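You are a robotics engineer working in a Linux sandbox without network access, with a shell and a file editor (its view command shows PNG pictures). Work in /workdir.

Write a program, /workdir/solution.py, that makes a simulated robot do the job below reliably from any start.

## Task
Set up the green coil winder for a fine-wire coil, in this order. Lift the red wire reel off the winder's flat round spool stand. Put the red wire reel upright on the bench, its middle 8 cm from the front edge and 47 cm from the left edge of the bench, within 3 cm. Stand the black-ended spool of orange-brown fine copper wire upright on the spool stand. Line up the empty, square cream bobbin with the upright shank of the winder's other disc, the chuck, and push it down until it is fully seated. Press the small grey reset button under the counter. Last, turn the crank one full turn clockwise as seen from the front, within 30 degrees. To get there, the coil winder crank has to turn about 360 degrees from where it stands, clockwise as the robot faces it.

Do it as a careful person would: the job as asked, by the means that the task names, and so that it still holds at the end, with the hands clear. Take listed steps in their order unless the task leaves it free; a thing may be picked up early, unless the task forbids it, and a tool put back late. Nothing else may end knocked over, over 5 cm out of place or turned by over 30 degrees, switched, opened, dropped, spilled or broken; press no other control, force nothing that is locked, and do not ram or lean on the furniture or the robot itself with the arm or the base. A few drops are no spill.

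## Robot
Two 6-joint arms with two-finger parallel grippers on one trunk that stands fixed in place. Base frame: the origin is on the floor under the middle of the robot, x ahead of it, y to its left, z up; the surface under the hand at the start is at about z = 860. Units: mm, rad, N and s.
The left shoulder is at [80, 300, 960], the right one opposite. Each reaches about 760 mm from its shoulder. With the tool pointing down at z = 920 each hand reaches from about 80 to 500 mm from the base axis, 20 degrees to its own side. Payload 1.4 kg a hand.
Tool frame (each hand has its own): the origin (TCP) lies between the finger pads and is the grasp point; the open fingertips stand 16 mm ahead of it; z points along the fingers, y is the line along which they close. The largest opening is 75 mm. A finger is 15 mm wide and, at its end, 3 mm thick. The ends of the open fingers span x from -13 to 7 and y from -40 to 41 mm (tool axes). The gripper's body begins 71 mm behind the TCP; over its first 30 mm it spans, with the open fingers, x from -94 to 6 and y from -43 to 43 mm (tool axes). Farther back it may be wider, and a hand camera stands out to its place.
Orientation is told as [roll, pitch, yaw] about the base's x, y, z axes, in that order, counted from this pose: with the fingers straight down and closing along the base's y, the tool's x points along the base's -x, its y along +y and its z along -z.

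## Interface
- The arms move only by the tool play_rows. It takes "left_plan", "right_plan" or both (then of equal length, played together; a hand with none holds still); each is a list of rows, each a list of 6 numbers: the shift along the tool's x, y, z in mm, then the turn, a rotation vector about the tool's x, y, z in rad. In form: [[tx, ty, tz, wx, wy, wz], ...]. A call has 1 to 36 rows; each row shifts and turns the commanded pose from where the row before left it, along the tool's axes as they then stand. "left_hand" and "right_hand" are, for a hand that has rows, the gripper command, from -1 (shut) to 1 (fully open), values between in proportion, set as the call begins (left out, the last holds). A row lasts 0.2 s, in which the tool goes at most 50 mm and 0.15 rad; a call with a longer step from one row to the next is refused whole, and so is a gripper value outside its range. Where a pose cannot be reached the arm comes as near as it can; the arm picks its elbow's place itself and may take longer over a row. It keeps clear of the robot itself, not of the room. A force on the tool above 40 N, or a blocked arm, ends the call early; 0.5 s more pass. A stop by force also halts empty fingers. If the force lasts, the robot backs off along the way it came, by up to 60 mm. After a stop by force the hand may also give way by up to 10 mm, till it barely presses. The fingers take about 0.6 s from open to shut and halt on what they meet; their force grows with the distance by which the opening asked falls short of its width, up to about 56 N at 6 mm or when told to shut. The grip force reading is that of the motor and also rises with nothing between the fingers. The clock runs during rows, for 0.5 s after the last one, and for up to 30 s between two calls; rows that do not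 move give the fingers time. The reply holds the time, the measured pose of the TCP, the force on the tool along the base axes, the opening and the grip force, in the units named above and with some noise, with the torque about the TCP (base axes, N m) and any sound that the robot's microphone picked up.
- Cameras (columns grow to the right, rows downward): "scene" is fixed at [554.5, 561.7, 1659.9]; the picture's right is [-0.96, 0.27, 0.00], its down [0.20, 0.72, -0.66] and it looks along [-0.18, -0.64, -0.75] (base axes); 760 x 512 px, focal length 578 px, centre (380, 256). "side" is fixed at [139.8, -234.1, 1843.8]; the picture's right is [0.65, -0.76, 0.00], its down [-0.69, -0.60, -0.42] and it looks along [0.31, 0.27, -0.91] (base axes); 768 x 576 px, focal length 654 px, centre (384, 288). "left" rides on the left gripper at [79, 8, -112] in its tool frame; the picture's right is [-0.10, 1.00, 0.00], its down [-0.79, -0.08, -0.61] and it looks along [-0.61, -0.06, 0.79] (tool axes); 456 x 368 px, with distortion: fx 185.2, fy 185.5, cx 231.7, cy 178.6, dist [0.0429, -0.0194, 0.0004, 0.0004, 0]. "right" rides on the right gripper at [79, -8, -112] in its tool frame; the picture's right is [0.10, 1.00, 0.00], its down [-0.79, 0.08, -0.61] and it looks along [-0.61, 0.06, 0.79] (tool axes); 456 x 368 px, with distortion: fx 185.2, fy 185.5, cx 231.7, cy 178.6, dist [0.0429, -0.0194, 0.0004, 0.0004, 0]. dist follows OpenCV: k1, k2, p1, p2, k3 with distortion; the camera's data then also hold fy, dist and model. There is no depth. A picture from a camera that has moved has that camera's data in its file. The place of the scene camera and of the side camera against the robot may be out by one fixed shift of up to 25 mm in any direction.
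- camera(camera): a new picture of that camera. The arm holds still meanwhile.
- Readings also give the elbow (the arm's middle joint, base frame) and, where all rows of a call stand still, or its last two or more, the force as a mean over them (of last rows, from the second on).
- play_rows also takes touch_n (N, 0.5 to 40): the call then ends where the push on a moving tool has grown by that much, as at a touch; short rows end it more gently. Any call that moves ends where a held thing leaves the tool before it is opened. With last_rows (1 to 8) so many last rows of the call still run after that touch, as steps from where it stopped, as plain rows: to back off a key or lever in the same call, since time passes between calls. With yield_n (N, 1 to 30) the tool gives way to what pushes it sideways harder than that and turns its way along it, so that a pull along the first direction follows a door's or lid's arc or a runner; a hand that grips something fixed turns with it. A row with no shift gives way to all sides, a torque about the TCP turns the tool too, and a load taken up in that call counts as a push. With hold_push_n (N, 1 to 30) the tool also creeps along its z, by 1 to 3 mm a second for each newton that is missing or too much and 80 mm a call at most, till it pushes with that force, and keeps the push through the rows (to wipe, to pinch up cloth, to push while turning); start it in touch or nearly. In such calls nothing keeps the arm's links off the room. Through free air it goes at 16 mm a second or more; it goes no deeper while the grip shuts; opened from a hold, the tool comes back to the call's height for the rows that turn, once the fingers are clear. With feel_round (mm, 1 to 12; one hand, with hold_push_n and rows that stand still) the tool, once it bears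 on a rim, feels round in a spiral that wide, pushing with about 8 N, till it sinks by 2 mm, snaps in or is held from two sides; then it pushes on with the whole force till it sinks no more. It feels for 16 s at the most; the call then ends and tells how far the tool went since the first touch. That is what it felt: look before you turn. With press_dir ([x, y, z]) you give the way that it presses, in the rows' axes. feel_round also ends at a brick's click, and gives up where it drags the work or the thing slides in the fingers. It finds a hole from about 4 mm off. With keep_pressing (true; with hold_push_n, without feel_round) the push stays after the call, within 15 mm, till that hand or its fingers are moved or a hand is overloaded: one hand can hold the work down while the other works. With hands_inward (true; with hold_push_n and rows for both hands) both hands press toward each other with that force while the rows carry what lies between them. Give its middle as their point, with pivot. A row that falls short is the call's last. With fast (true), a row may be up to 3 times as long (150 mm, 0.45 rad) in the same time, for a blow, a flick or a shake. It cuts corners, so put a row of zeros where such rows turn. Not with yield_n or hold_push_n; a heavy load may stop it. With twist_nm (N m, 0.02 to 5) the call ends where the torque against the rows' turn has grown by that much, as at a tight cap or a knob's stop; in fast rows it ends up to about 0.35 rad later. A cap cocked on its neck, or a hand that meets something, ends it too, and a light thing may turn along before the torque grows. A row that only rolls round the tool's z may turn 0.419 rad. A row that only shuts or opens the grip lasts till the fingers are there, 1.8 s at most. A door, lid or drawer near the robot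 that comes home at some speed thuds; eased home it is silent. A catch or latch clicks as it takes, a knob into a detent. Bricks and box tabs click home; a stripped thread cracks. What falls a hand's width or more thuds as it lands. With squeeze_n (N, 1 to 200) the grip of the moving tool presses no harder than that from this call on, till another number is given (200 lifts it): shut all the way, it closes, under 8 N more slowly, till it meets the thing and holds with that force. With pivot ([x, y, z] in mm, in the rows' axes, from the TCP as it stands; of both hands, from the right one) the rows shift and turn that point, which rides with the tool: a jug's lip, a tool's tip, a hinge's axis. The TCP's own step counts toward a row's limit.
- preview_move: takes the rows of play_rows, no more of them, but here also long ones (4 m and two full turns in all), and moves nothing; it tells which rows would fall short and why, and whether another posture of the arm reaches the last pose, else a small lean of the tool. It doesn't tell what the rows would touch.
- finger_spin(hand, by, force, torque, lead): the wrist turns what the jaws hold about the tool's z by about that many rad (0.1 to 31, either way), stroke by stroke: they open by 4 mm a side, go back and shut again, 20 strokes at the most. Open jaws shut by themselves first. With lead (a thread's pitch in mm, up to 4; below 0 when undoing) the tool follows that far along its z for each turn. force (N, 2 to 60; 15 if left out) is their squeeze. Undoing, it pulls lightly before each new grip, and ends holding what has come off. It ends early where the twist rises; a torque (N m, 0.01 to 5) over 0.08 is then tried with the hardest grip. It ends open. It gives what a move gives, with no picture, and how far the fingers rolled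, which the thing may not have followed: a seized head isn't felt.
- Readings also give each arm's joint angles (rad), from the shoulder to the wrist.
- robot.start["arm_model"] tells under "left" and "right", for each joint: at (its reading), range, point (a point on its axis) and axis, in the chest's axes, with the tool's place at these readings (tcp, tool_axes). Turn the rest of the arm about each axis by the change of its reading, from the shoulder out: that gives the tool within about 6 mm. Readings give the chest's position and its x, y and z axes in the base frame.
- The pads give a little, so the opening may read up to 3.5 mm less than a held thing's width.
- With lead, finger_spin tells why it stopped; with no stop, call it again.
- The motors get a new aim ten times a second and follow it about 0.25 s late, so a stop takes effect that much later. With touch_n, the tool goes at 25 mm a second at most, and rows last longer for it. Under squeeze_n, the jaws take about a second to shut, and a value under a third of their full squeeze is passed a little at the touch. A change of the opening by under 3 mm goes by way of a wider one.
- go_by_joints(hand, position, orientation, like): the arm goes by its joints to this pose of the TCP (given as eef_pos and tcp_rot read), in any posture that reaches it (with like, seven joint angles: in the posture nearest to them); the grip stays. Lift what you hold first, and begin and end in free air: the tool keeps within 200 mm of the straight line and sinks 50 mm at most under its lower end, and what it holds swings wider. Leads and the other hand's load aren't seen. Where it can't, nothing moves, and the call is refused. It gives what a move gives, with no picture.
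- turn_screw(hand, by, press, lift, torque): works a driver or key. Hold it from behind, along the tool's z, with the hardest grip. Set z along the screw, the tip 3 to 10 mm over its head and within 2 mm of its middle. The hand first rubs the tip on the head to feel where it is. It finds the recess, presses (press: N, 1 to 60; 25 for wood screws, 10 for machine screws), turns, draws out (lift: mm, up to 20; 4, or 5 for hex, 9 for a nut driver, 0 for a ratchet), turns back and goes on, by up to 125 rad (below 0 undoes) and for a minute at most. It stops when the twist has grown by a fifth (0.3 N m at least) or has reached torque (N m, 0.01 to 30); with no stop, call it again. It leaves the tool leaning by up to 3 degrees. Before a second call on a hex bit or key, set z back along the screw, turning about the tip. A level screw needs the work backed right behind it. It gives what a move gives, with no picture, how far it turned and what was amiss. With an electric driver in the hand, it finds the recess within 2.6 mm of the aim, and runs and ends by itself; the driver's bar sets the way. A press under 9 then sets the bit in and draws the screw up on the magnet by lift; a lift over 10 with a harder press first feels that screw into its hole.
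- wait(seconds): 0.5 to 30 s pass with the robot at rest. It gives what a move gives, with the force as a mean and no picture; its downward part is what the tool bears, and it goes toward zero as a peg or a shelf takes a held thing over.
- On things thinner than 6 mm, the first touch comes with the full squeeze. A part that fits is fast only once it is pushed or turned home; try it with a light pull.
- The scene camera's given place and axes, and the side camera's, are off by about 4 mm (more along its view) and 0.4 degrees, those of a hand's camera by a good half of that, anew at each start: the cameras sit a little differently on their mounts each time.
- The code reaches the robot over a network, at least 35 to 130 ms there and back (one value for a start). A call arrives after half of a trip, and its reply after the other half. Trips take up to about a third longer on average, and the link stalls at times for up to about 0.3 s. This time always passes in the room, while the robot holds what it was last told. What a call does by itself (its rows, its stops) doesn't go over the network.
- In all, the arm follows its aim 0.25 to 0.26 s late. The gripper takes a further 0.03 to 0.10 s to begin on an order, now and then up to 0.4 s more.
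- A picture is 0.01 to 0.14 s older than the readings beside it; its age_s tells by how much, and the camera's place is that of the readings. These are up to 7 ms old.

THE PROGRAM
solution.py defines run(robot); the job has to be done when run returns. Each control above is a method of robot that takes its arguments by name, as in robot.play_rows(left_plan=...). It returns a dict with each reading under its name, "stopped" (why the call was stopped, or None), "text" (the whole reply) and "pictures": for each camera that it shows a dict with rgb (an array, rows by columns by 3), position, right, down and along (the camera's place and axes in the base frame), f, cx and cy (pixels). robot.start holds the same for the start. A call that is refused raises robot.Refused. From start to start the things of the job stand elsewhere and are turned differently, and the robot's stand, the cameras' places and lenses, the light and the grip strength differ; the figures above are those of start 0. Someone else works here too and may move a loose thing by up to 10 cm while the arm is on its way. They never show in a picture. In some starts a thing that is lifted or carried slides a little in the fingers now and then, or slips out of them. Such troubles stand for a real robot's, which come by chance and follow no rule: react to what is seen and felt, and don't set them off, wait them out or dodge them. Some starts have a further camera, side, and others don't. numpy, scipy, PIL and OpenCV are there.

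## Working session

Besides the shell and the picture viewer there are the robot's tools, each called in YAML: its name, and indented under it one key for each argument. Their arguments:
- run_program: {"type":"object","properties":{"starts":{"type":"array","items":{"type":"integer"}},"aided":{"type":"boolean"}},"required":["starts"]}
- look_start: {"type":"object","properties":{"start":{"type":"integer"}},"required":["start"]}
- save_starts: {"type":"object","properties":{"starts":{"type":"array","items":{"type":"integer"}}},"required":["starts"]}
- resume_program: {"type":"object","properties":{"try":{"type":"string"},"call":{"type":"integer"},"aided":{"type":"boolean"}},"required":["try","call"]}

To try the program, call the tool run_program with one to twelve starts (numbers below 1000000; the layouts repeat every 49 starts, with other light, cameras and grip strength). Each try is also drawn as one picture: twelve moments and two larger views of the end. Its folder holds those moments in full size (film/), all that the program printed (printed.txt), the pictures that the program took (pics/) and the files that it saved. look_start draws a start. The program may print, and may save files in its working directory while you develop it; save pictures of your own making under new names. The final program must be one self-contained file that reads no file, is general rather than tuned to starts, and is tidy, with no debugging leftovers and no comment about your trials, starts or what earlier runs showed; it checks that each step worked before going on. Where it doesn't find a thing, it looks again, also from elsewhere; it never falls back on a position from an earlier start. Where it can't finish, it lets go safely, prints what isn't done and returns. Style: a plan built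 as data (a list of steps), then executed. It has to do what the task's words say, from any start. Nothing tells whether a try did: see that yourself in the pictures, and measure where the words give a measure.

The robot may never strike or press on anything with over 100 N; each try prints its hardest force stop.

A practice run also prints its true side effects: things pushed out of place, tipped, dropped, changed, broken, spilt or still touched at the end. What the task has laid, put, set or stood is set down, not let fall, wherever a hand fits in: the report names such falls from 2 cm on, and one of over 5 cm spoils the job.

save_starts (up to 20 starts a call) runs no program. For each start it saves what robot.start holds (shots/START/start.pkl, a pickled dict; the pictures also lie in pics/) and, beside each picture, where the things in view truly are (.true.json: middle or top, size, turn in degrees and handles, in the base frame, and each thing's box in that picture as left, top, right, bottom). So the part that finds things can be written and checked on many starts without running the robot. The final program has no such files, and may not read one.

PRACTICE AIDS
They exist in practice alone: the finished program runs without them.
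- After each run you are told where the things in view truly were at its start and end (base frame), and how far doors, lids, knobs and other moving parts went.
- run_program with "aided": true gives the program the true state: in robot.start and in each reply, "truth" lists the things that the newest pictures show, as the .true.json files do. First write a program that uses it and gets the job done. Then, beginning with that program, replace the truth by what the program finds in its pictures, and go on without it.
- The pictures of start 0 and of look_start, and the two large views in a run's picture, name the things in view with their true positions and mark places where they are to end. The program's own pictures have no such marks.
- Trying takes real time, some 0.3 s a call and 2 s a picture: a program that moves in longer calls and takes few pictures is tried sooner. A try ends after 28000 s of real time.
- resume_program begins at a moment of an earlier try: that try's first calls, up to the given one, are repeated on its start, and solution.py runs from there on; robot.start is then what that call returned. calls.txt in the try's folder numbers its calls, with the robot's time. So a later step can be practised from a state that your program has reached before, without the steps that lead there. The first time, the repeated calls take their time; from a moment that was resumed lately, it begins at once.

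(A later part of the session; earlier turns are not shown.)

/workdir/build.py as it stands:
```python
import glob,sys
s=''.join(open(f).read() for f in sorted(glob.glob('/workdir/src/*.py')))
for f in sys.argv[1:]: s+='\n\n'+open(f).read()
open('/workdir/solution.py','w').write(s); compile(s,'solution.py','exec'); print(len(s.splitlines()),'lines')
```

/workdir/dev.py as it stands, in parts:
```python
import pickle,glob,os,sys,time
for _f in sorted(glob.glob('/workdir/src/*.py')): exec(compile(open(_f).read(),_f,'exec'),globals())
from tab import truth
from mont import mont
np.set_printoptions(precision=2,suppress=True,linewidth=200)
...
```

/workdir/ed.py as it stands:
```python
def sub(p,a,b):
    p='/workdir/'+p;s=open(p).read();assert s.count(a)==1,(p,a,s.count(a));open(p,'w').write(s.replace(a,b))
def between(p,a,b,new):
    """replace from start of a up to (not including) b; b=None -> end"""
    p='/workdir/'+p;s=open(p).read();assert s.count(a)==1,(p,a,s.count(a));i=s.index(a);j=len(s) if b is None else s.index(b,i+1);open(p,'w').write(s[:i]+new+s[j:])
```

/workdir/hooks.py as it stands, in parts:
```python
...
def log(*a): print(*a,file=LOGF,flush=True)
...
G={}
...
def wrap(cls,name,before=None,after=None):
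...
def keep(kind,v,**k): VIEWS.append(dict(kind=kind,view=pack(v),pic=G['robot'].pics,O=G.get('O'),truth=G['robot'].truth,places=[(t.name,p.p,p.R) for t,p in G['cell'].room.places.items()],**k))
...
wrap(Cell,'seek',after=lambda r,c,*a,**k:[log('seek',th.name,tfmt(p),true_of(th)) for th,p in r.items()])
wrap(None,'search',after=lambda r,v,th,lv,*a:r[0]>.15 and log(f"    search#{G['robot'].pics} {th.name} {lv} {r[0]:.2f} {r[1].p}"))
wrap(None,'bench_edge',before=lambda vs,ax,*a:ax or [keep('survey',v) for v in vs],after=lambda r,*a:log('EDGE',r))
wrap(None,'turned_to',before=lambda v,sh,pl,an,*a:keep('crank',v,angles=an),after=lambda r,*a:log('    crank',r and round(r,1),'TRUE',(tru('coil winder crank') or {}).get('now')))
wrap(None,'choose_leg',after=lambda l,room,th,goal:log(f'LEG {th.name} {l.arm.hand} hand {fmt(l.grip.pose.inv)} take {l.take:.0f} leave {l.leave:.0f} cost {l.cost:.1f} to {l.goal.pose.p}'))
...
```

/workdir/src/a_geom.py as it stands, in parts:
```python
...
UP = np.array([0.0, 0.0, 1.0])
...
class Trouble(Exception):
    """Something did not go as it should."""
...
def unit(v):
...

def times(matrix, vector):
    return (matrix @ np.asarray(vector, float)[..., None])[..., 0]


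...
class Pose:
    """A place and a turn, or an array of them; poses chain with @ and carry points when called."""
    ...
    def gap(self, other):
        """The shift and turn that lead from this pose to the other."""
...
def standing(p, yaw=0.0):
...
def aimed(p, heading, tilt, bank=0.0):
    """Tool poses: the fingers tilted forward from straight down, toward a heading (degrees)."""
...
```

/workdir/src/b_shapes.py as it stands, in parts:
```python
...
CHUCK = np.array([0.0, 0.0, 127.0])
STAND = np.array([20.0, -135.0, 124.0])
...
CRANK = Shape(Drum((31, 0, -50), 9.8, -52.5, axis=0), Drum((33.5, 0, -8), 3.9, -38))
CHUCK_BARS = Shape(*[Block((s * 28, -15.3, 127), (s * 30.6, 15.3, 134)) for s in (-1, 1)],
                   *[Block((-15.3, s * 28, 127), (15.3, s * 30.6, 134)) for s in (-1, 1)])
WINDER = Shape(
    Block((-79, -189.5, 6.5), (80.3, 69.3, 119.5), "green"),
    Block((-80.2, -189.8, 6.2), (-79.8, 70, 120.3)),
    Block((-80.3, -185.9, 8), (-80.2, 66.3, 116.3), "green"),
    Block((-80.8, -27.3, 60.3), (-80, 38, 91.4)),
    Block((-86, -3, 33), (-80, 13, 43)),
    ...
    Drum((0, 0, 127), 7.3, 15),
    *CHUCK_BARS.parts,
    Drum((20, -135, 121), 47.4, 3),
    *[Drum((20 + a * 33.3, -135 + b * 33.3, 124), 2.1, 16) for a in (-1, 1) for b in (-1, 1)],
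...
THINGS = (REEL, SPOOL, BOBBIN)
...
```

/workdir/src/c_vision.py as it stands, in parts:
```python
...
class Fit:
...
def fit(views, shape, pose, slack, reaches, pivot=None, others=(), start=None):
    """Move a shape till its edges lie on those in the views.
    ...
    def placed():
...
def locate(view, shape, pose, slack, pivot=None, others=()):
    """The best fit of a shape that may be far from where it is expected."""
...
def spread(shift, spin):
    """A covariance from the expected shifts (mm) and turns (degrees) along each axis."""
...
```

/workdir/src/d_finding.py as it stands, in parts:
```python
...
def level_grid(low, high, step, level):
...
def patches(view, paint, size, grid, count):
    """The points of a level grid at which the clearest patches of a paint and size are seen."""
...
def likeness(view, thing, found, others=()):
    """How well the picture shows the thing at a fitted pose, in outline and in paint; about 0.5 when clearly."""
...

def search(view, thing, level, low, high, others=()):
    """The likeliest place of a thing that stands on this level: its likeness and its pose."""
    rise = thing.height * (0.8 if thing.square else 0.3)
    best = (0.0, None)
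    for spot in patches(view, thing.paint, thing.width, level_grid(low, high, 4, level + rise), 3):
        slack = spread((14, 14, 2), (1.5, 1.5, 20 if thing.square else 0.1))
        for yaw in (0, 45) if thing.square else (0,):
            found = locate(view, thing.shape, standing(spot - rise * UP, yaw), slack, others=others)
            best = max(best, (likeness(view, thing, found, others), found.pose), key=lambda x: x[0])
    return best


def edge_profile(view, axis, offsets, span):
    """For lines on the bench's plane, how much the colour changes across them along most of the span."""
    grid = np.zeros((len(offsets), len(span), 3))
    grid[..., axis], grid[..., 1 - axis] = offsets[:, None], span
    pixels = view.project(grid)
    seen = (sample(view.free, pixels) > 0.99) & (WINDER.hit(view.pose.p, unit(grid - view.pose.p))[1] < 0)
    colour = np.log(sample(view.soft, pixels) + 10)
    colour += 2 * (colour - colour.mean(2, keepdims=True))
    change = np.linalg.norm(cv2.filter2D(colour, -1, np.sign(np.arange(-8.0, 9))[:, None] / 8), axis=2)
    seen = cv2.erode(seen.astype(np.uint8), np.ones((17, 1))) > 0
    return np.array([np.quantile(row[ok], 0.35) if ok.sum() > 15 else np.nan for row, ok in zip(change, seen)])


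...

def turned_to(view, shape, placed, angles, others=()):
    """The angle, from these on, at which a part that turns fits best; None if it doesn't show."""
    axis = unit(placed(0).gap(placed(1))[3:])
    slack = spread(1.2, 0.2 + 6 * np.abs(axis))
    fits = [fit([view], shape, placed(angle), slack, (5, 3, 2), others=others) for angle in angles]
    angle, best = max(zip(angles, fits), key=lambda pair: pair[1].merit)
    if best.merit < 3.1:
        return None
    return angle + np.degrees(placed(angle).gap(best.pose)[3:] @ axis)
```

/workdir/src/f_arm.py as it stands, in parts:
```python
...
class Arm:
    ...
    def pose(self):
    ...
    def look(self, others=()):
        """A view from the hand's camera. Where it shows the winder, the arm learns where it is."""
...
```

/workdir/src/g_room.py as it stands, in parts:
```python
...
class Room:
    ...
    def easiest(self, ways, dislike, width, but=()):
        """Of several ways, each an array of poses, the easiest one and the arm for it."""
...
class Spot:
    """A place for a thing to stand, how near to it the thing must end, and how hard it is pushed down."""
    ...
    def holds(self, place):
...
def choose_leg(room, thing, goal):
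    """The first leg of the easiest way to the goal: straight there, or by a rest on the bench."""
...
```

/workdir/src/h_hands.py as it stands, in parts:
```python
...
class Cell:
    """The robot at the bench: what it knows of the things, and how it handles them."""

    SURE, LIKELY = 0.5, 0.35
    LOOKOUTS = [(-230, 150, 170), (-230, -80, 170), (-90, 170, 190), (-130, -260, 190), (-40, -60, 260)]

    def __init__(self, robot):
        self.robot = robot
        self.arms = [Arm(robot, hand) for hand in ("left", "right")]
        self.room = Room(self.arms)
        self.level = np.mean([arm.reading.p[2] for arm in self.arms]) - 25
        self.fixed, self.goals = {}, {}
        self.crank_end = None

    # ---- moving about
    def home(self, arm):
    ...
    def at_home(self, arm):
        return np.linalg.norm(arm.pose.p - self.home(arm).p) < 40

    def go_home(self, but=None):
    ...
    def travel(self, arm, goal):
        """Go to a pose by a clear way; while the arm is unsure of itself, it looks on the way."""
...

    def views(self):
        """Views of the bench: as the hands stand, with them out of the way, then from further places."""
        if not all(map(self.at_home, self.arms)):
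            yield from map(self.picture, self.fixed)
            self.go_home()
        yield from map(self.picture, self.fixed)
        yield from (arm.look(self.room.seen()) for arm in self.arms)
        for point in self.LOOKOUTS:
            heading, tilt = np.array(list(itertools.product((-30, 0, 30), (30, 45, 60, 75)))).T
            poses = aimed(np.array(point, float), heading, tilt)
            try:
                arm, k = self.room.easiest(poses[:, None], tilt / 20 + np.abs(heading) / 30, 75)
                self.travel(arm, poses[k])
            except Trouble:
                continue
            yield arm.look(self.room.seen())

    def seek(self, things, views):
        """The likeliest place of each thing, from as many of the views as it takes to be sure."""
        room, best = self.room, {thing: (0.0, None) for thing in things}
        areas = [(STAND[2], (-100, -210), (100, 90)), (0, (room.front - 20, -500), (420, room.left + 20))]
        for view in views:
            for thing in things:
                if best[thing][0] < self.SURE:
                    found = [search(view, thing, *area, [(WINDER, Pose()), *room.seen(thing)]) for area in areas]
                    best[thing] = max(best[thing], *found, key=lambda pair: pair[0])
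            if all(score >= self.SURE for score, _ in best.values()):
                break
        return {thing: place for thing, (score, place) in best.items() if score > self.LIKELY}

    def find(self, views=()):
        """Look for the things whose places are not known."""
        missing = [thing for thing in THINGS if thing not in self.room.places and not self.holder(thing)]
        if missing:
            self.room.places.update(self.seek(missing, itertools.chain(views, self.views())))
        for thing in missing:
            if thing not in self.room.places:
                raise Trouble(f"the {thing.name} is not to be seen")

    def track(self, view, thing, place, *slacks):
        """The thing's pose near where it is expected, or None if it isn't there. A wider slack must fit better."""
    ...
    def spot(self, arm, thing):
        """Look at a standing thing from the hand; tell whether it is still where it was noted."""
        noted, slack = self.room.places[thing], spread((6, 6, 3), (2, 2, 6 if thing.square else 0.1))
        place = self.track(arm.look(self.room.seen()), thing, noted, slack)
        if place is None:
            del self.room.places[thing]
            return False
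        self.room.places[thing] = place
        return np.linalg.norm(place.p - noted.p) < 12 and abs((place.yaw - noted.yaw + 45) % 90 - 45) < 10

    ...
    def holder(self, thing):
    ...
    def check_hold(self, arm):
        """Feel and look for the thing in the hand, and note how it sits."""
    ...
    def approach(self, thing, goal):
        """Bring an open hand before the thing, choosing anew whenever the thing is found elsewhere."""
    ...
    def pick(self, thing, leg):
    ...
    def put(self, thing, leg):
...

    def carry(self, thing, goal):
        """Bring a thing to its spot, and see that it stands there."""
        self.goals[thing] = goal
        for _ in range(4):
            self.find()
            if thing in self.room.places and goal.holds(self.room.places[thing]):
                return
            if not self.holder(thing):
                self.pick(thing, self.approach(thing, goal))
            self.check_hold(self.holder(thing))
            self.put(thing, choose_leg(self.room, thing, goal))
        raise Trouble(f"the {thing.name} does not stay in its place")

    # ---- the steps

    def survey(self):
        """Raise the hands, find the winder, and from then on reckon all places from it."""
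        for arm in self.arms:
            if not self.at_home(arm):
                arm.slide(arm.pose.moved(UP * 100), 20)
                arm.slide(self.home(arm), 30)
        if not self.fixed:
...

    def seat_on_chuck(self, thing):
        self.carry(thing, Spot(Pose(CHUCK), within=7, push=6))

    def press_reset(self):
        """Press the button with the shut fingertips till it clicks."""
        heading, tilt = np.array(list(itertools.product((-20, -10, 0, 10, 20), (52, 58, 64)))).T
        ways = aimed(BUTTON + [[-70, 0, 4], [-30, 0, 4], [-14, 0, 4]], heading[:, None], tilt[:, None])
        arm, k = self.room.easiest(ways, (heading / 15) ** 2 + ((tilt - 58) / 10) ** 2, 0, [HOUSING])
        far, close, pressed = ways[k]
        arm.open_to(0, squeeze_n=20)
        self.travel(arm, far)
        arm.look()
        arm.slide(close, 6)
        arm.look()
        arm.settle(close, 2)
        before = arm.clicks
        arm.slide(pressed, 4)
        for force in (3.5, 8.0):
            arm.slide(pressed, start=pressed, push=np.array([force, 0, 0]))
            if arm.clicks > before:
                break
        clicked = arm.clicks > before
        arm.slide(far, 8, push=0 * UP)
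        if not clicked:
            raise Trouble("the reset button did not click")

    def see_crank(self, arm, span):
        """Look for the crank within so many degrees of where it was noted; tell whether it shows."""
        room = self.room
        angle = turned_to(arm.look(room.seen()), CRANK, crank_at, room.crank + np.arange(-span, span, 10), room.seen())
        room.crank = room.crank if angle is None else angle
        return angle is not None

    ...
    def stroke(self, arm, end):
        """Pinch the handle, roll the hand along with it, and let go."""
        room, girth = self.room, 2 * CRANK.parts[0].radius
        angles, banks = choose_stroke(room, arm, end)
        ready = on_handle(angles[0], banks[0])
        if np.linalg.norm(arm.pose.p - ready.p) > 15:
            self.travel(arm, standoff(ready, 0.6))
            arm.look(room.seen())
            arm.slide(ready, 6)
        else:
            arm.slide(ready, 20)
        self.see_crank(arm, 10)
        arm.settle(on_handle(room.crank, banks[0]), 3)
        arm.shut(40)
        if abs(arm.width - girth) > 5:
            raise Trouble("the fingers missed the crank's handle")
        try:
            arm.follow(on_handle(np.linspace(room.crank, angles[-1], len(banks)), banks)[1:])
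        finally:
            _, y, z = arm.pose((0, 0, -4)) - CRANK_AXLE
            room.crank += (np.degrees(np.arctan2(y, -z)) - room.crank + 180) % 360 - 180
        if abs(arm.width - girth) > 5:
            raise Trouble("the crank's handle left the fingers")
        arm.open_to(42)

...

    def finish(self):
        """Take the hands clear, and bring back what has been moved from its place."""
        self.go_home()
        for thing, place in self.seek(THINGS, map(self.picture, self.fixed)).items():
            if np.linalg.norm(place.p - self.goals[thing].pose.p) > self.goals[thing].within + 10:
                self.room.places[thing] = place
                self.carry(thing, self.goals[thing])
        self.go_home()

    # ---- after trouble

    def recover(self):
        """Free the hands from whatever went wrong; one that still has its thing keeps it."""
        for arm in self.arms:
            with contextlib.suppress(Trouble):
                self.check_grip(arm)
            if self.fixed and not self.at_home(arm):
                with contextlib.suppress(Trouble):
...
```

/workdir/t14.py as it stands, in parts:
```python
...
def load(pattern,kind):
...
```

```bash
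cd /workdir && cat > p1.py <<'EOF'
from ed import *
between('src/d_finding.py','def search(view','def edge_profile','''def recognise(view, thing, point, off, others):
    """How much the view shows the thing standing some mm off a point, however turned; and its pose there."""
    slack = spread((off, off, 2), (1.5, 1.5, 20 if thing.square else 0.1))
    fits = [locate(view, thing.shape, standing(point, yaw), slack, others=others) for yaw in (0, 45)[:1 + thing.square]]
    return max(((likeness(view, thing, found, others), found.pose) for found in fits), key=lambda pair: pair[0])


def search(view, thing, level, low, high, others):
    """The places on a level at which the thing seems to stand."""
    rise = thing.height * (0.8 if thing.square else 0.3)
    points = patches(view, thing.paint, thing.width, level_grid(low, high, 4, level + rise), 3) - rise * UP
    return [place for score, place in (recognise(view, thing, point, 14, others) for point in points) if score > 0.3]


''')
between('src/d_finding.py','def turned_to',None,'''def turned_to(views, shape, placed, angles, period, others):
    """The angle, from these on, at which a part that turns fits clearly best; None if there is none."""
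    axis = unit(placed(0).gap(placed(1))[3:])
    slack = spread(1.0, 0.2 + 6 * np.abs(axis))
    fits = [fit(views, shape, placed(angle), slack, (5, 3, 2), others=others) for angle in angles]
    ends = angles + np.degrees([placed(angle).gap(found.pose)[3:] @ axis for angle, found in zip(angles, fits)])
    merits = np.array([found.merit for found in fits])
    rivals = merits[np.abs(wrapped(ends - ends[merits.argmax()], period)) > 15]
    return ends[merits.argmax()] if merits.max() > max(3.1, 1.25 * rivals.max(initial=0)) else None
''')
sub('src/a_geom.py','def times(matrix','''def apart(a, b):
    return np.linalg.norm(a.p - b.p)


def wrapped(angle, period):
    return (angle + period / 2) % period - period / 2


def times(matrix''')
sub('src/b_shapes.py','    *CHUCK_BARS.parts,\n','')
between('src/h_hands.py','    def views(self):','    def find(self','''    def views(self):
        """Views of the bench: with the hands out of the way, then from further places."""
        self.go_home()
        yield from map(self.picture, self.fixed)
        yield from (arm.look(self.room.seen()) for arm in self.arms)
        for point in self.LOOKOUTS:
            heading, tilt = np.array(list(itertools.product((-30, 0, 30), (30, 45, 60, 75)))).T
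            poses = aimed(np.array(point, float), heading, tilt)
            try:
                arm, k = self.room.easiest(poses[:, None], tilt / 20 + np.abs(heading) / 30, 75)
                self.travel(arm, poses[k])
            except Trouble:
                continue
            yield arm.look(self.room.seen())

    def seek(self, things, views):
        """The likeliest place of each thing. Each view may propose places, and all the views vote on them."""
        room, seen = self.room, []
        areas = [(STAND[2], (-100, -210), (100, 90)), (0, (room.front - 20, -500), (420, room.left + 20))]
        tallies = {thing: {room.places[thing]: self.LIKELY} if thing in room.places else {} for thing in things}

        def unsure():
            return [(thing, tally) for thing, tally in tallies.items() if max(tally.values(), default=0) < self.SURE]

        for view in views:
            seen.append(view)
            for thing, tally in unsure():
                others = [(WINDER, Pose()), *room.seen(thing)]

                def votes(place, voters):
                    return sum(max(recognise(voter, thing, place.p, 5, others)[0] - 0.2, 0) for voter in voters)

                for place in tally:
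                    tally[place] += votes(place, [view])
                for place in itertools.chain(*(search(view, thing, *area, others) for area in areas)):
                    if all(apart(place, known) > 12 for known in tally):
                        tally[place] = votes(place, seen) - 0.3 * sum(apart(place, b) < 15 for b in self.blanks[thing])
            if not unsure():
                break
        best = {thing: max(tally, key=tally.get) for thing, tally in tallies.items() if tally}
        return {thing: place for thing, place in best.items() if tallies[thing][place] > self.LIKELY}

''')
sub('src/h_hands.py','SURE, LIKELY = 0.5, 0.35','SURE, LIKELY = 0.5, 0.2')
sub('src/h_hands.py','        self.fixed, self.goals = {}, {}\n','        self.fixed, self.goals = {}, {}\n        self.blanks = {thing: [] for thing in THINGS}\n')
sub('src/h_hands.py','            del self.room.places[thing]\n            return False','            self.blanks[thing].append(self.room.places.pop(thing))\n            return False')
sub('src/h_hands.py','return np.linalg.norm(place.p - noted.p) < 12 and abs((place.yaw - noted.yaw + 45) % 90 - 45) < 10','return apart(place, noted) < 12 and abs(wrapped(place.yaw - noted.yaw, 90)) < 10')
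sub('src/h_hands.py','np.linalg.norm(arm.pose.p - self.home(arm).p) < 40','apart(arm.pose, self.home(arm)) < 40')
sub('src/h_hands.py','np.linalg.norm(arm.pose.p - ready.p) > 15','apart(arm.pose, ready) > 15')
sub('src/h_hands.py','room.crank += (np.degrees(np.arctan2(y, -z)) - room.crank + 180) % 360 - 180','room.crank += wrapped(np.degrees(np.arctan2(y, -z)) - room.crank, 360)')
between('src/h_hands.py','    def carry(self','    # ---- the steps','''    def carry(self, thing, goal):
        """Bring a thing to its spot, and see from close by that it stands there."""
        self.goals[thing], places = goal, self.room.places
        for _ in range(4):
            if not self.holder(thing):
                leg = self.approach(thing, goal)
                if goal.holds(places[thing]):
                    return
                self.pick(thing, leg)
            self.check_hold(self.holder(thing))
            self.put(thing, choose_leg(self.room, thing, goal))
            if thing in places and goal.holds(places[thing]):
                return
        raise Trouble(f"the {thing.name} does not stay in its place")

''')
between('src/h_hands.py','    def seat_on_chuck','    def press_reset','''    def chuck_turn(self):
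        """How the chuck's square nest is turned."""
        seen, others = [], [(WINDER, Pose()), *self.room.seen()]
        for view in self.views():
            seen.append(view)
            angle = turned_to(seen, CHUCK_BARS, lambda yaw: standing((0, 0, 0), yaw), np.arange(-42, 45, 7.0), 90, others)
            if angle is not None and len(seen) > len(self.fixed) + 1:
                return angle
        raise Trouble("the chuck's nest is not to be seen")

    def seat_on_chuck(self, thing):
        self.carry(thing, self.goals.get(thing) or Spot(standing(CHUCK, self.chuck_turn()), within=7, push=6))

''')
sub('src/h_hands.py','''        angle = turned_to(arm.look(room.seen()), CRANK, crank_at, room.crank + np.arange(-span, span, 10), room.seen())
''','''        angles = room.crank + np.arange(-span, span, 10)
        angle = turned_to([arm.look(room.seen())], CRANK, crank_at, angles, 360, room.seen())
''')
between('src/h_hands.py','    def finish(self','    # ---- after trouble','''    def finish(self):
        """Take the hands clear, and bring back what has been moved from its place."""
        found = self.seek(THINGS, self.views())
        for thing, goal in self.goals.items():
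            if self.holder(thing) or thing not in found or apart(found[thing], goal.pose) > goal.within + 10:
                self.room.places.pop(thing, None)
                self.carry(thing, goal)
        self.go_home()

''')
sub('hooks.py',"wrap(None,'search',after=lambda r,v,th,lv,*a:r[0]>.15 and log(f\"    search#{G['robot'].pics} {th.name} {lv} {r[0]:.2f} {r[1].p}\"))","wrap(None,'recognise',after=lambda r,v,th,pt,off,*a:r[0]>.2 and log(f\"    {'vote' if off<10 else 'search'}#{G['robot'].pics} {th.name} {r[0]:.2f} {r[1].p}\"))")
sub('hooks.py',"before=lambda v,sh,pl,an,*a:keep('crank',v,angles=an),after=lambda r,*a:log('    crank',","before=lambda v,sh,pl,an,*a:keep('crank' if sh is CRANK else 'chuck',v[-1],angles=an),after=lambda r,v,sh,*a:log('    crank' if sh is CRANK else '    CHUCK',")
EOF
python p1.py && python build.py hooks.py && cat t20.py && cat > t25.py <<'EOF'
from t14 import *
import collections
R=collections.defaultdict(list)
for d in load(sys.argv[1],'survey'): R[d['run']].append(d)
def merits(views, shape, placed, angles, period, others, sl, re):
    axis = unit(placed(0).gap(placed(1))[3:])
    slack = spread(sl, 0.2 + 6 * np.abs(axis))
    fits = [fit(views, shape, placed(angle), slack, re, others=others) for angle in angles]
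    ends = angles + np.degrees([placed(angle).gap(found.pose)[3:] @ axis for angle, found in zip(angles, fits)])
    m = np.array([found.merit for found in fits])
    return ends[m.argmax()],m.max(),m[np.abs(wrapped(ends - ends[m.argmax()], period)) > 15].max(initial=0)
for run,ds in R.items():
    vs=[d['v'] for d in ds];line=f'{run[4:]} {len(vs)}'
    for sl,re in ((1,(5,3,2)),(1,(3,2,1.5))):
      for sel in (vs,vs[:1]+vs[-2:]):
        line+=' | %5.1f %.1f/%.1f'%merits(sel,CHUCK_BARS,lambda y:standing((0,0,0),y),np.arange(-42,45,7.)+2,90,[(WINDER,Pose())],sl,re)
    print(line)
EOF
python t25.py '01[5-8]*'
```

```text
1626 lines
from t14 import *
out=[]
for d in load(sys.argv[1],'crank'):
    T={t['name']:t for t in d['truth']}
    if 'coil winder crank' not in T: continue
    v,a=d['v'],T['coil winder crank']['now']
    an=a+3+np.arange(-180,180,10)
    fs=[fit([v],CRANK,crank_at(x),spread(1.2,(6,.2,.2)),(5,3,2)) for x in an]
    e=np.array([x+np.degrees(crank_at(x).gap(f.pose)[3])-a for x,f in zip(an,fs)])
    good=max((f for f,k in zip(fs,e) if abs(k)<5),key=lambda f:f.merit);bad=max((f for f,k in zip(fs,e) if abs(k)>=8),key=lambda f:f.merit)
    dist=-v.pose.p[0]
    out.append((dist,good.support,good.count,good.merit,bad.support,bad.count,bad.merit))
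out=np.array(out)
for lo,hi in ((0,275),(275,305),(305,400)):
    o=out[(out[:,0]>lo)&(out[:,0]<=hi)];print(lo,hi,len(o));print(' min',o.min(0));print(' med',np.median(o,0));print(' max',o.max(0))
start1 4 |   0.2 7.5/3.7 |   1.4 4.9/2.8 |  -0.6 7.3/3.7 |  -3.0 5.2/3.4
start11 4 |  -0.2 7.6/3.2 |   2.6 5.5/2.8 |  -0.4 7.5/3.4 |  -0.7 5.3/2.6
start19 4 |  -1.2 7.3/3.0 |  -0.1 5.9/2.8 |  -1.3 7.4/3.2 |  -1.1 5.9/3.0
start23 3 |   0.2 5.6/2.9 |   0.2 5.6/2.9 |   0.2 5.7/2.7 |   0.2 5.7/2.7
start26 4 |  -0.6 7.0/3.3 |  -3.1 4.9/2.7 |  -0.7 7.0/3.1 |  -0.4 4.8/2.5
start3 4 |   0.3 8.3/3.1 |   0.7 6.0/2.4 |  -0.6 8.2/3.1 |   0.2 6.1/2.5
start3 4 |  -0.5 8.2/3.0 |  -0.3 5.7/2.5 |   0.1 7.9/3.1 |   0.3 5.8/2.5
start58 4 |  -4.1 7.5/4.0 |  -0.1 5.5/3.1 |   0.0 7.3/3.3 |  -1.0 5.6/2.9
start68 4 |  -0.6 9.0/3.0 |  -0.5 7.1/2.2 |   0.9 9.2/2.8 |  -0.6 7.0/2.7
start77 4 |  -1.2 9.3/3.9 |   1.8 5.9/2.9 |  -1.3 9.5/4.1 |   0.0 6.1/2.8
start79 3 |   0.7 4.6/3.0 |   0.7 4.6/3.0 |   0.5 4.9/2.8 |   0.5 4.9/2.8
start81 4 |   0.0 8.8/4.1 |   0.8 6.8/3.1 |   0.1 9.0/3.7 |   0.9 6.4/3.1
start88 4 |  -2.5 7.5/3.7 |  -2.8 5.5/2.4 |  -0.8 7.6/3.2 |  -2.9 5.4/2.5
start96 4 |  -0.1 7.0/3.1 |  -0.3 5.5/2.1 |  -0.0 7.0/2.9 |  -0.3 5.6/2.2
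```

```bash
cd /workdir && cat > t26.py <<'EOF'
from t14 import *
import collections
R=collections.defaultdict(list)
for d in load(sys.argv[1],'survey'): R[d['run']].append(d)
def merits(views, shape, placed, angles, period, others, sl, re):
    axis = unit(placed(0).gap(placed(1))[3:])
    slack = spread(sl, 0.2 + 6 * np.abs(axis))
    fits = [fit(views, shape, placed(angle), slack, re, others=others) for angle in angles]
    ends = angles + np.degrees([placed(angle).gap(found.pose)[3:] @ axis for angle, found in zip(angles, fits)])
    m = np.array([found.merit for found in fits])
    e=ends[m.argmax()];out=[e]
    for k in range(2):
        f=fit(views, shape, placed(e), slack, (2,1.5,1.5), others=others);e+=np.degrees(placed(e).gap(f.pose)[3:] @ axis);out.append(e)
    return out
for run,ds in R.items():
    vs=[d['v'] for d in ds];line=f'{run[4:]} {len(vs)}'
    for sel in (vs,vs[:1]+vs[-2:]):
        line+=' | %5.1f %5.1f %5.1f'%tuple(merits(sel,CHUCK_BARS,lambda y:standing((0,0,0),y),np.arange(-42,45,7.)+2,90,[(WINDER,Pose())],1,(5,3,2)))
    print(line)
EOF
python t26.py '01[5-8]*'
cat > t27.py <<'EOF'
from t14 import *
n=0;bad=0;E=[]
for d in list(load(sys.argv[1],'crank'))[::3]:
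    T={t['name']:t for t in d['truth']}
    if 'coil winder crank' not in T: continue
    v,a=d['v'],T['coil winder crank']['now']
    r=turned_to([v],CRANK,crank_at,a+3+np.arange(-180,180,10),360,[])
    n+=1
    if r is None: bad+=1
    else: E.append(r-a)
print(n,bad,np.round(E,1))
EOF
python t27.py '018*'
```

```text
start1 4 |   0.2   0.1   0.1 |   1.4   1.5   1.3
start11 4 |  -0.2  -0.2  -0.2 |   2.6  -0.2  -0.4
start19 4 |  -1.2  -1.1  -1.0 |  -0.1  -1.4  -3.1
start23 3 |   0.2  -0.2  -0.2 |   0.2  -0.2  -0.2
start26 4 |  -0.6  -0.9  -0.9 |  -3.1  -1.1  -0.9
start3 4 |   0.3  -0.0  -0.1 |   0.7   0.2   0.1
start3 4 |  -0.5  -0.1  -0.0 |  -0.3   0.1   0.1
start58 4 |  -4.1   0.1   0.5 |  -0.1  -0.5  -0.1
start68 4 |  -0.6  -0.4  -0.3 |  -0.5  -0.3  -0.2
start77 4 |  -1.2  -0.4  -0.4 |   1.8  -0.6  -0.9
start79 3 |   0.7  -0.4   0.1 |   0.7  -0.4   0.1
start81 4 |   0.0  -0.2  -0.1 |   0.8   0.9   0.9
start88 4 |  -2.5  -1.0  -1.0 |  -2.8  -1.6  -1.5
start96 4 |  -0.1   0.4   0.5 |  -0.3   0.0   0.0
19 0 [-0.9  0.3 -0.6  1.5 -0.9  0.1  1.4 -1.4  1.4 -1.1  1.5 -0.8 -0.2 -2.  -0.   0.9  0.2  1.3 -1. ]
```

```bash
cd /workdir && cat > p2.py <<'EOF'
from ed import *
between('src/d_finding.py','def turned_to',None,'''def turned_to(views, shape, placed, angles, period, others):
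    """The angle, from these on, at which a part that turns fits clearly best; None if there is none."""
    axis = unit(placed(0).gap(placed(1))[3:])

    def fitted(angle, reaches):
        found = fit(views, shape, placed(angle), spread(1.0, 0.2 + 6 * np.abs(axis)), reaches, others=others)
        return angle + np.degrees(placed(angle).gap(found.pose)[3:] @ axis), found.merit

    ends, merits = np.transpose([fitted(angle, (5, 3, 2)) for angle in angles])
    best = ends[merits.argmax()]
    rival = merits[np.abs(wrapped(ends - best, period)) > 15].max(initial=0)
    return fitted(best, (2, 1.5, 1.5))[0] if merits.max() > max(3.1, 1.25 * rival) else None
''')
EOF
python p2.py && python build.py hooks.py
```

```text
1629 lines
```

run_program:
  starts: [85,77,3,79,88,68]
  aided: true

```text
start 85: the program ran to its end; ended at 151 s after 72 calls; force stops 0; side effects: none; picture: runs/021_start85/film.png
truly, at the start (base frame, mm): insulated wire reel middle [586.0, -153.0, 1001.0], turned 124.0 degrees; fine copper wire spool middle [456.0, -42.0, 885.0], turned 92.0 degrees; winder spool stand top [610.0, -155.0, 984.0], turned -90.0 degrees; coil bobbin middle [724.0, 48.0, 882.0], turned 54.0 degrees; winder chuck top [590.0, -20.0, 987.0], turned -90.0 degrees; coil winder reset button middle [507.0, -15.0, 898.0], slid to -0.0 (shut 0.0, open 3.0); coil winder crank middle [475.0, -140.0, 899.0], turned to -0.0 degrees (shut 0.0, open 360.0); new field coil middle [529.0, -470.0, 876.0], turned -90.0 degrees; winding bench left drawer middle [584.0, -300.0, 743.0], slid to 0.0 (shut 0.0, open 386.0); varnish tin middle [689.0, -470.0, 890.0], turned -90.0 degrees; coil winder spindle middle [590.0, -20.0, 986.0], turned to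 0.0 degrees (shut 0.0, open 360.0); varnish brush middle [629.0, -580.0, 867.0], turned -170.0 degrees
truly, at the end (base frame, mm): insulated wire reel middle [454.0, -268.0, 877.0], turned 123.0 degrees; winding bench top [710.0, -800.0, 860.0], turned -90.0 degrees; fine copper wire spool middle [608.0, -157.0, 1009.0], turned 85.0 degrees; winder spool stand top [610.0, -155.0, 984.0], turned -90.0 degrees; coil bobbin middle [724.0, 48.0, 882.0], turned 54.0 degrees; winder chuck top [590.0, -20.0, 987.0], turned -90.0 degrees; coil winder reset button middle [507.0, -15.0, 898.0], slid to -0.0 (shut 0.0, open 3.0); coil winder crank middle [475.0, -140.0, 899.0], turned to -0.0 degrees (shut 0.0, open 360.0); new field coil middle [529.0, -470.0, 876.0], turned -90.0 degrees; winding bench left drawer middle [584.0, -300.0, 743.0], slid to 0.0 (shut 0.0, open 386.0)
truly, parts that move: coil winder reset button slides from 0 (shut) to 3 (open) mm: -0 at the start, -0 to -0 on the way, -0 at the end; coil winder crank turns from 0 (shut) to 360 (open) degrees: -0 at the start, -0 to -0 on the way, -0 at the end; winding bench left drawer slides from 0 (shut) to 386 (open) mm: 0 at the start, 0 to 0 on the way, 0 at the end; coil winder spindle turns from 0 (shut) to 360 (open) degrees: 0 at the start, 0 to 0 on the way, 0 at the end
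Trouble: no hand can carry the bobbin to its place.
Trouble: no hand can carry the bobbin to its place.
Trouble: no hand can carry the bobbin to its place.
Trouble: no hand can carry the bobbin to its place.
Trouble: no hand can carry the bobbin to its place.
Trouble: no hand can carry the bobbin to its place.
Trouble: no hand can carry the bobbin to its place.
Trouble: no hand can carry the bobbin to its place.
Trouble: no hand can carry the bobbin to its place.
Trouble: no hand can carry the bobbin to its place.
Not done: seat the bobbin on the chuck; press the reset button; turn the crank one full turn clockwise; take the hands clear and see that all still holds.

start 77: the program ran to its end; ended at 368 s after 153 calls; force stops 0; side effects: none; picture: runs/021_start77/film.png
truly, at the start (base frame, mm): insulated wire reel middle [606.0, -37.0, 1001.0], turned -156.0 degrees; fine copper wire spool middle [512.0, 269.0, 885.0], turned 86.0 degrees; winder spool stand top [610.0, -55.0, 984.0], turned -90.0 degrees; coil bobbin middle [705.0, 201.0, 882.0], turned 100.0 degrees; winder chuck top [590.0, 80.0, 987.0], turned -90.0 degrees; coil winder reset button middle [507.0, 85.0, 898.0], slid to -0.0 (shut 0.0, open 3.0); coil winder crank middle [475.0, -40.0, 899.0], turned to -0.0 degrees (shut 0.0, open 360.0); new field coil middle [529.0, -370.0, 876.0], turned -90.0 degrees; winding bench left drawer middle [584.0, -200.0, 743.0], slid to 0.0 (shut 0.0, open 386.0); varnish brush middle [629.0, -480.0, 867.0], turned -170.0 degrees; varnish tin middle [689.0, -370.0, 890.0], turned -90.0 degrees; coil winder spindle middle [590.0, 80.0, 986.0], turned to 0.0 degrees (shut 0.0, open 360.0)
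truly, at the end (base frame, mm): insulated wire reel middle [460.0, -170.0, 877.0], turned -164.0 degrees; winding bench top [710.0, -700.0, 860.0], turned -90.0 degrees; fine copper wire spool middle [609.0, -54.0, 1009.0], turned 57.0 degrees; winder spool stand top [610.0, -55.0, 984.0], turned -90.0 degrees; coil bobbin middle [590.0, 79.0, 1009.0], turned 107.0 degrees; winder chuck top [590.0, 80.0, 987.0], turned -73.0 degrees; coil winder reset button middle [507.0, 85.0, 898.0], slid to -0.0 (shut 0.0, open 3.0); coil winder crank middle [475.0, -39.0, 899.0], turned to 362.2 degrees (shut 0.0, open 360.0); new field coil middle [529.0, -370.0, 876.0], turned -90.0 degrees; coil winder spindle middle [590.0, 80.0, 986.0], turned to 2897.5 degrees (shut 0.0, open 360.0); varnish brush middle [629.0, -480.0, 867.0], turned -170.0 degrees; varnish tin middle [689.0, -370.0, 890.0], turned -90.0 degrees
truly, parts that move: coil winder reset button slides from 0 (shut) to 3 (open) mm: -0 at the start, -0 to 3 on the way, -0 at the end; coil winder crank turns from 0 (shut) to 360 (open) degrees: -0 at the start, -0 to 362.2 on the way, 362.2 at the end; winding bench left drawer slides from 0 (shut) to 386 (open) mm: 0 at the start, 0 to 0 on the way, 0 at the end; coil winder spindle turns from 0 (shut) to 360 (open) degrees: 0 at the start, 0 to 2897.5 on the way, 2897.5 at the end
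Trouble: the bobbin does not go down into its place.
The winder is set up.

start 3: the program ran to its end; ended at 18 s after 18 calls; force stops 0; side effects: none; picture: runs/021_start3/film.png
truly, at the start (base frame, mm): insulated wire reel middle [715.0, 296.0, 1001.0], turned -60.0 degrees; winding bench top [860.0, -350.0, 860.0], turned -90.0 degrees; fine copper wire spool middle [598.0, 501.0, 885.0], turned 108.0 degrees; winder spool stand top [760.0, 295.0, 984.0], turned -90.0 degrees; coil bobbin middle [682.0, 560.0, 882.0], turned 2.0 degrees; winder chuck top [740.0, 430.0, 987.0], turned -90.0 degrees; coil winder reset button middle [657.0, 435.0, 898.0], slid to -0.0 (shut 0.0, open 3.0); coil winder crank middle [625.0, 310.0, 899.0], turned to -0.0 degrees (shut 0.0, open 360.0); varnish brush middle [686.0, -130.0, 867.0], turned -170.0 degrees; new field coil middle [586.0, -20.0, 876.0], turned -90.0 degrees; coil winder spindle middle [740.0, 430.0, 986.0], turned to 0.0 degrees (shut 0.0, open 360.0); winding bench left drawer middle [734.0, 150.0, 743.0], slid to 0.0 (shut 0.0, open 386.0); varnish tin middle [746.0, -20.0, 890.0], turned -90.0 degrees
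truly, at the end (base frame, mm): insulated wire reel middle [715.0, 296.0, 1001.0], turned -60.0 degrees; fine copper wire spool middle [598.0, 501.0, 885.0], turned 108.0 degrees; winder spool stand top [760.0, 295.0, 984.0], turned -90.0 degrees; coil bobbin middle [682.0, 560.0, 882.0], turned 2.0 degrees; winder chuck top [740.0, 430.0, 987.0], turned -90.0 degrees; coil winder reset button middle [657.0, 435.0, 898.0], slid to -0.0 (shut 0.0, open 3.0); coil winder crank middle [625.0, 310.0, 899.0], turned to -0.0 degrees (shut 0.0, open 360.0)
truly, parts that move: coil winder reset button slides from 0 (shut) to 3 (open) mm: -0 at the start, -0 to -0 on the way, -0 at the end; coil winder crank turns from 0 (shut) to 360 (open) degrees: -0 at the start, -0 to -0 on the way, -0 at the end; coil winder spindle turns from 0 (shut) to 360 (open) degrees: 0 at the start, 0 to 0 on the way, 0 at the end; winding bench left drawer slides from 0 (shut) to 386 (open) mm: 0 at the start, 0 to 0 on the way, 0 at the end
Trouble: an edge of the bench is not to be seen.
Trouble: an edge of the bench is not to be seen.
Trouble: an edge of the bench is not to be seen.
Not done: find the winder, the edges of the bench and the things; put the red wire reel on the bench; stand the fine wire spool on the spool stand; seat the bobbin on the chuck; press the reset button; turn the crank one full turn clockwise; take the hands clear and see that all still holds.

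start 79: the program ran to its end; ended at 330 s after 148 calls; force stops 0; side effects: none; picture: runs/021_start79/film.png
truly, at the start (base frame, mm): insulated wire reel middle [611.0, 40.0, 1001.0], turned -83.0 degrees; fine copper wire spool middle [517.0, 317.0, 885.0], turned -108.0 degrees; winder spool stand top [610.0, -5.0, 984.0], turned -90.0 degrees; coil bobbin middle [739.0, 315.0, 882.0], turned 130.0 degrees; winder chuck top [590.0, 130.0, 987.0], turned -90.0 degrees; coil winder reset button middle [507.0, 135.0, 898.0], slid to -0.0 (shut 0.0, open 3.0); coil winder crank middle [475.0, 10.0, 899.0], turned to -0.0 degrees (shut 0.0, open 360.0); new field coil middle [537.0, -320.0, 876.0], turned -90.0 degrees; varnish brush middle [637.0, -430.0, 867.0], turned -170.0 degrees; coil winder spindle middle [590.0, 130.0, 986.0], turned to 0.0 degrees (shut 0.0, open 360.0); winding bench left drawer middle [584.0, -150.0, 743.0], slid to 0.0 (shut 0.0, open 386.0); varnish tin middle [697.0, -320.0, 890.0], turned -90.0 degrees
truly, at the end (base frame, mm): insulated wire reel middle [452.0, -117.0, 877.0], turned -91.0 degrees; fine copper wire spool middle [606.0, -1.0, 1009.0], turned -118.0 degrees; winder spool stand top [610.0, -5.0, 984.0], turned -90.0 degrees; coil bobbin middle [591.0, 131.0, 1009.0], turned 114.0 degrees; winder chuck top [590.0, 130.0, 987.0], turned -65.0 degrees; coil winder reset button middle [507.0, 135.0, 898.0], slid to -0.0 (shut 0.0, open 3.0); coil winder crank middle [475.0, 12.0, 899.0], turned to 363.1 degrees (shut 0.0, open 360.0); new field coil middle [537.0, -320.0, 876.0], turned -90.0 degrees; coil winder spindle middle [590.0, 130.0, 986.0], turned to 2905.0 degrees (shut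 0.0, open 360.0); varnish brush middle [637.0, -430.0, 867.0], turned -170.0 degrees
truly, parts that move: coil winder reset button slides from 0 (shut) to 3 (open) mm: -0 at the start, -0 to 3 on the way, -0 at the end; coil winder crank turns from 0 (shut) to 360 (open) degrees: -0 at the start, -0.5 to 363.1 on the way, 363.1 at the end; coil winder spindle turns from 0 (shut) to 360 (open) degrees: 0 at the start, -4 to 2905 on the way, 2905 at the end; winding bench left drawer slides from 0 (shut) to 386 (open) mm: 0 at the start, 0 to 0 on the way, 0 at the end
The winder is set up.

start 88: the program ran to its end; ended at 363 s after 159 calls; force stops 0; side effects: none; picture: runs/021_start88/film.png
truly, at the start (base frame, mm): insulated wire reel middle [623.0, -149.0, 1001.0], turned -104.0 degrees; fine copper wire spool middle [442.0, 156.0, 885.0], turned -71.0 degrees; winder spool stand top [610.0, -155.0, 984.0], turned -90.0 degrees; coil bobbin middle [560.0, 127.0, 882.0], turned -168.0 degrees; winder chuck top [590.0, -20.0, 987.0], turned -90.0 degrees; coil winder reset button middle [507.0, -15.0, 898.0], slid to -0.0 (shut 0.0, open 3.0); coil winder crank middle [475.0, -140.0, 899.0], turned to -0.0 degrees (shut 0.0, open 360.0); new field coil middle [441.0, -470.0, 876.0], turned -90.0 degrees; winding bench left drawer middle [584.0, -300.0, 743.0], slid to 0.0 (shut 0.0, open 386.0); varnish tin middle [601.0, -470.0, 890.0], turned -90.0 degrees; varnish brush middle [541.0, -580.0, 867.0], turned -170.0 degrees; coil winder spindle middle [590.0, -20.0, 986.0], turned to 0.0 degrees (shut 0.0, open 360.0)
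truly, at the end (base frame, mm): insulated wire reel middle [460.0, -271.0, 877.0], turned -98.0 degrees; fine copper wire spool middle [609.0, -156.0, 1009.0], turned -91.0 degrees; winder spool stand top [610.0, -155.0, 984.0], turned -90.0 degrees; coil bobbin middle [590.0, -18.0, 1009.0], turned -170.0 degrees; winder chuck top [590.0, -20.0, 987.0], turned -80.0 degrees; coil winder reset button middle [507.0, -15.0, 898.0], slid to -0.0 (shut 0.0, open 3.0); coil winder crank middle [475.0, -139.0, 899.0], turned to 361.2 degrees (shut 0.0, open 360.0); new field coil middle [441.0, -470.0, 876.0], turned -90.0 degrees; varnish tin middle [601.0, -470.0, 890.0], turned -90.0 degrees; varnish brush middle [541.0, -580.0, 867.0], turned -170.0 degrees; winding bench left drawer middle [584.0, -300.0, 743.0], slid to 0.0 (shut 0.0, open 386.0); coil winder spindle middle [590.0, -20.0, 986.0], turned to 2889.6 degrees (shut 0.0, open 360.0)
truly, parts that move: coil winder reset button slides from 0 (shut) to 3 (open) mm: -0 at the start, -0 to 2.4 on the way, -0 at the end; coil winder crank turns from 0 (shut) to 360 (open) degrees: -0 at the start, -0 to 361.2 on the way, 361.2 at the end; winding bench left drawer slides from 0 (shut) to 386 (open) mm: 0 at the start, 0 to 0 on the way, 0 at the end; coil winder spindle turns from 0 (shut) to 360 (open) degrees: 0 at the start, 0 to 2889.6 on the way, 2889.6 at the end
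The winder is set up.

start 68: the program ran to its end; ended at 334 s after 145 calls; force stops 0; side effects: none; picture: runs/021_start68/film.png
truly, at the start (base frame, mm): insulated wire reel middle [524.0, -106.0, 1001.0], turned -28.0 degrees; fine copper wire spool middle [375.0, 177.0, 885.0], turned -23.0 degrees; winder spool stand top [560.0, -105.0, 984.0], turned -90.0 degrees; coil bobbin middle [607.0, 224.0, 882.0], turned -61.0 degrees; winder chuck top [540.0, 30.0, 987.0], turned -90.0 degrees; coil winder reset button middle [457.0, 35.0, 898.0], slid to -0.0 (shut 0.0, open 3.0); coil winder crank middle [425.0, -90.0, 899.0], turned to -0.0 degrees (shut 0.0, open 360.0); new field coil middle [440.0, -374.0, 876.0], turned -90.0 degrees; winding bench left drawer middle [534.0, -250.0, 743.0], slid to 0.0 (shut 0.0, open 386.0); varnish brush middle [540.0, -484.0, 867.0], turned -170.0 degrees; varnish tin middle [600.0, -374.0, 890.0], turned -90.0 degrees; coil winder spindle middle [540.0, 30.0, 986.0], turned to 0.0 degrees (shut 0.0, open 360.0)
truly, at the end (base frame, mm): insulated wire reel middle [407.0, -217.0, 877.0], turned -27.0 degrees; winding bench top [660.0, -750.0, 860.0], turned -90.0 degrees; fine copper wire spool middle [561.0, -104.0, 1009.0], turned -44.0 degrees; winder spool stand top [560.0, -105.0, 984.0], turned -90.0 degrees; coil bobbin middle [542.0, 29.0, 1009.0], turned -74.0 degrees; winder chuck top [540.0, 30.0, 987.0], turned -75.0 degrees; coil winder reset button middle [457.0, 35.0, 898.0], slid to -0.0 (shut 0.0, open 3.0); coil winder crank middle [425.0, -89.0, 899.0], turned to 361.9 degrees (shut 0.0, open 360.0); new field coil middle [440.0, -374.0, 876.0], turned -90.0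 degrees; varnish brush middle [540.0, -484.0, 867.0], turned -170.0 degrees; varnish tin middle [600.0, -374.0, 890.0], turned -90.0 degrees; coil winder spindle middle [540.0, 30.0, 986.0], turned to 2895.2 degrees (shut 0.0, open 360.0); winding bench left drawer middle [534.0, -250.0, 743.0], slid to 0.0 (shut 0.0, open 386.0)
truly, parts that move: coil winder reset button slides from 0 (shut) to 3 (open) mm: -0 at the start, -0 to 3 on the way, -0 at the end; coil winder crank turns from 0 (shut) to 360 (open) degrees: -0 at the start, -0.2 to 361.9 on the way, 361.9 at the end; winding bench left drawer slides from 0 (shut) to 386 (open) mm: 0 at the start, 0 to 0 on the way, 0 at the end; coil winder spindle turns from 0 (shut) to 360 (open) degrees: 0 at the start, -1.8 to 2895.2 on the way, 2895.2 at the end
The winder is set up.
```

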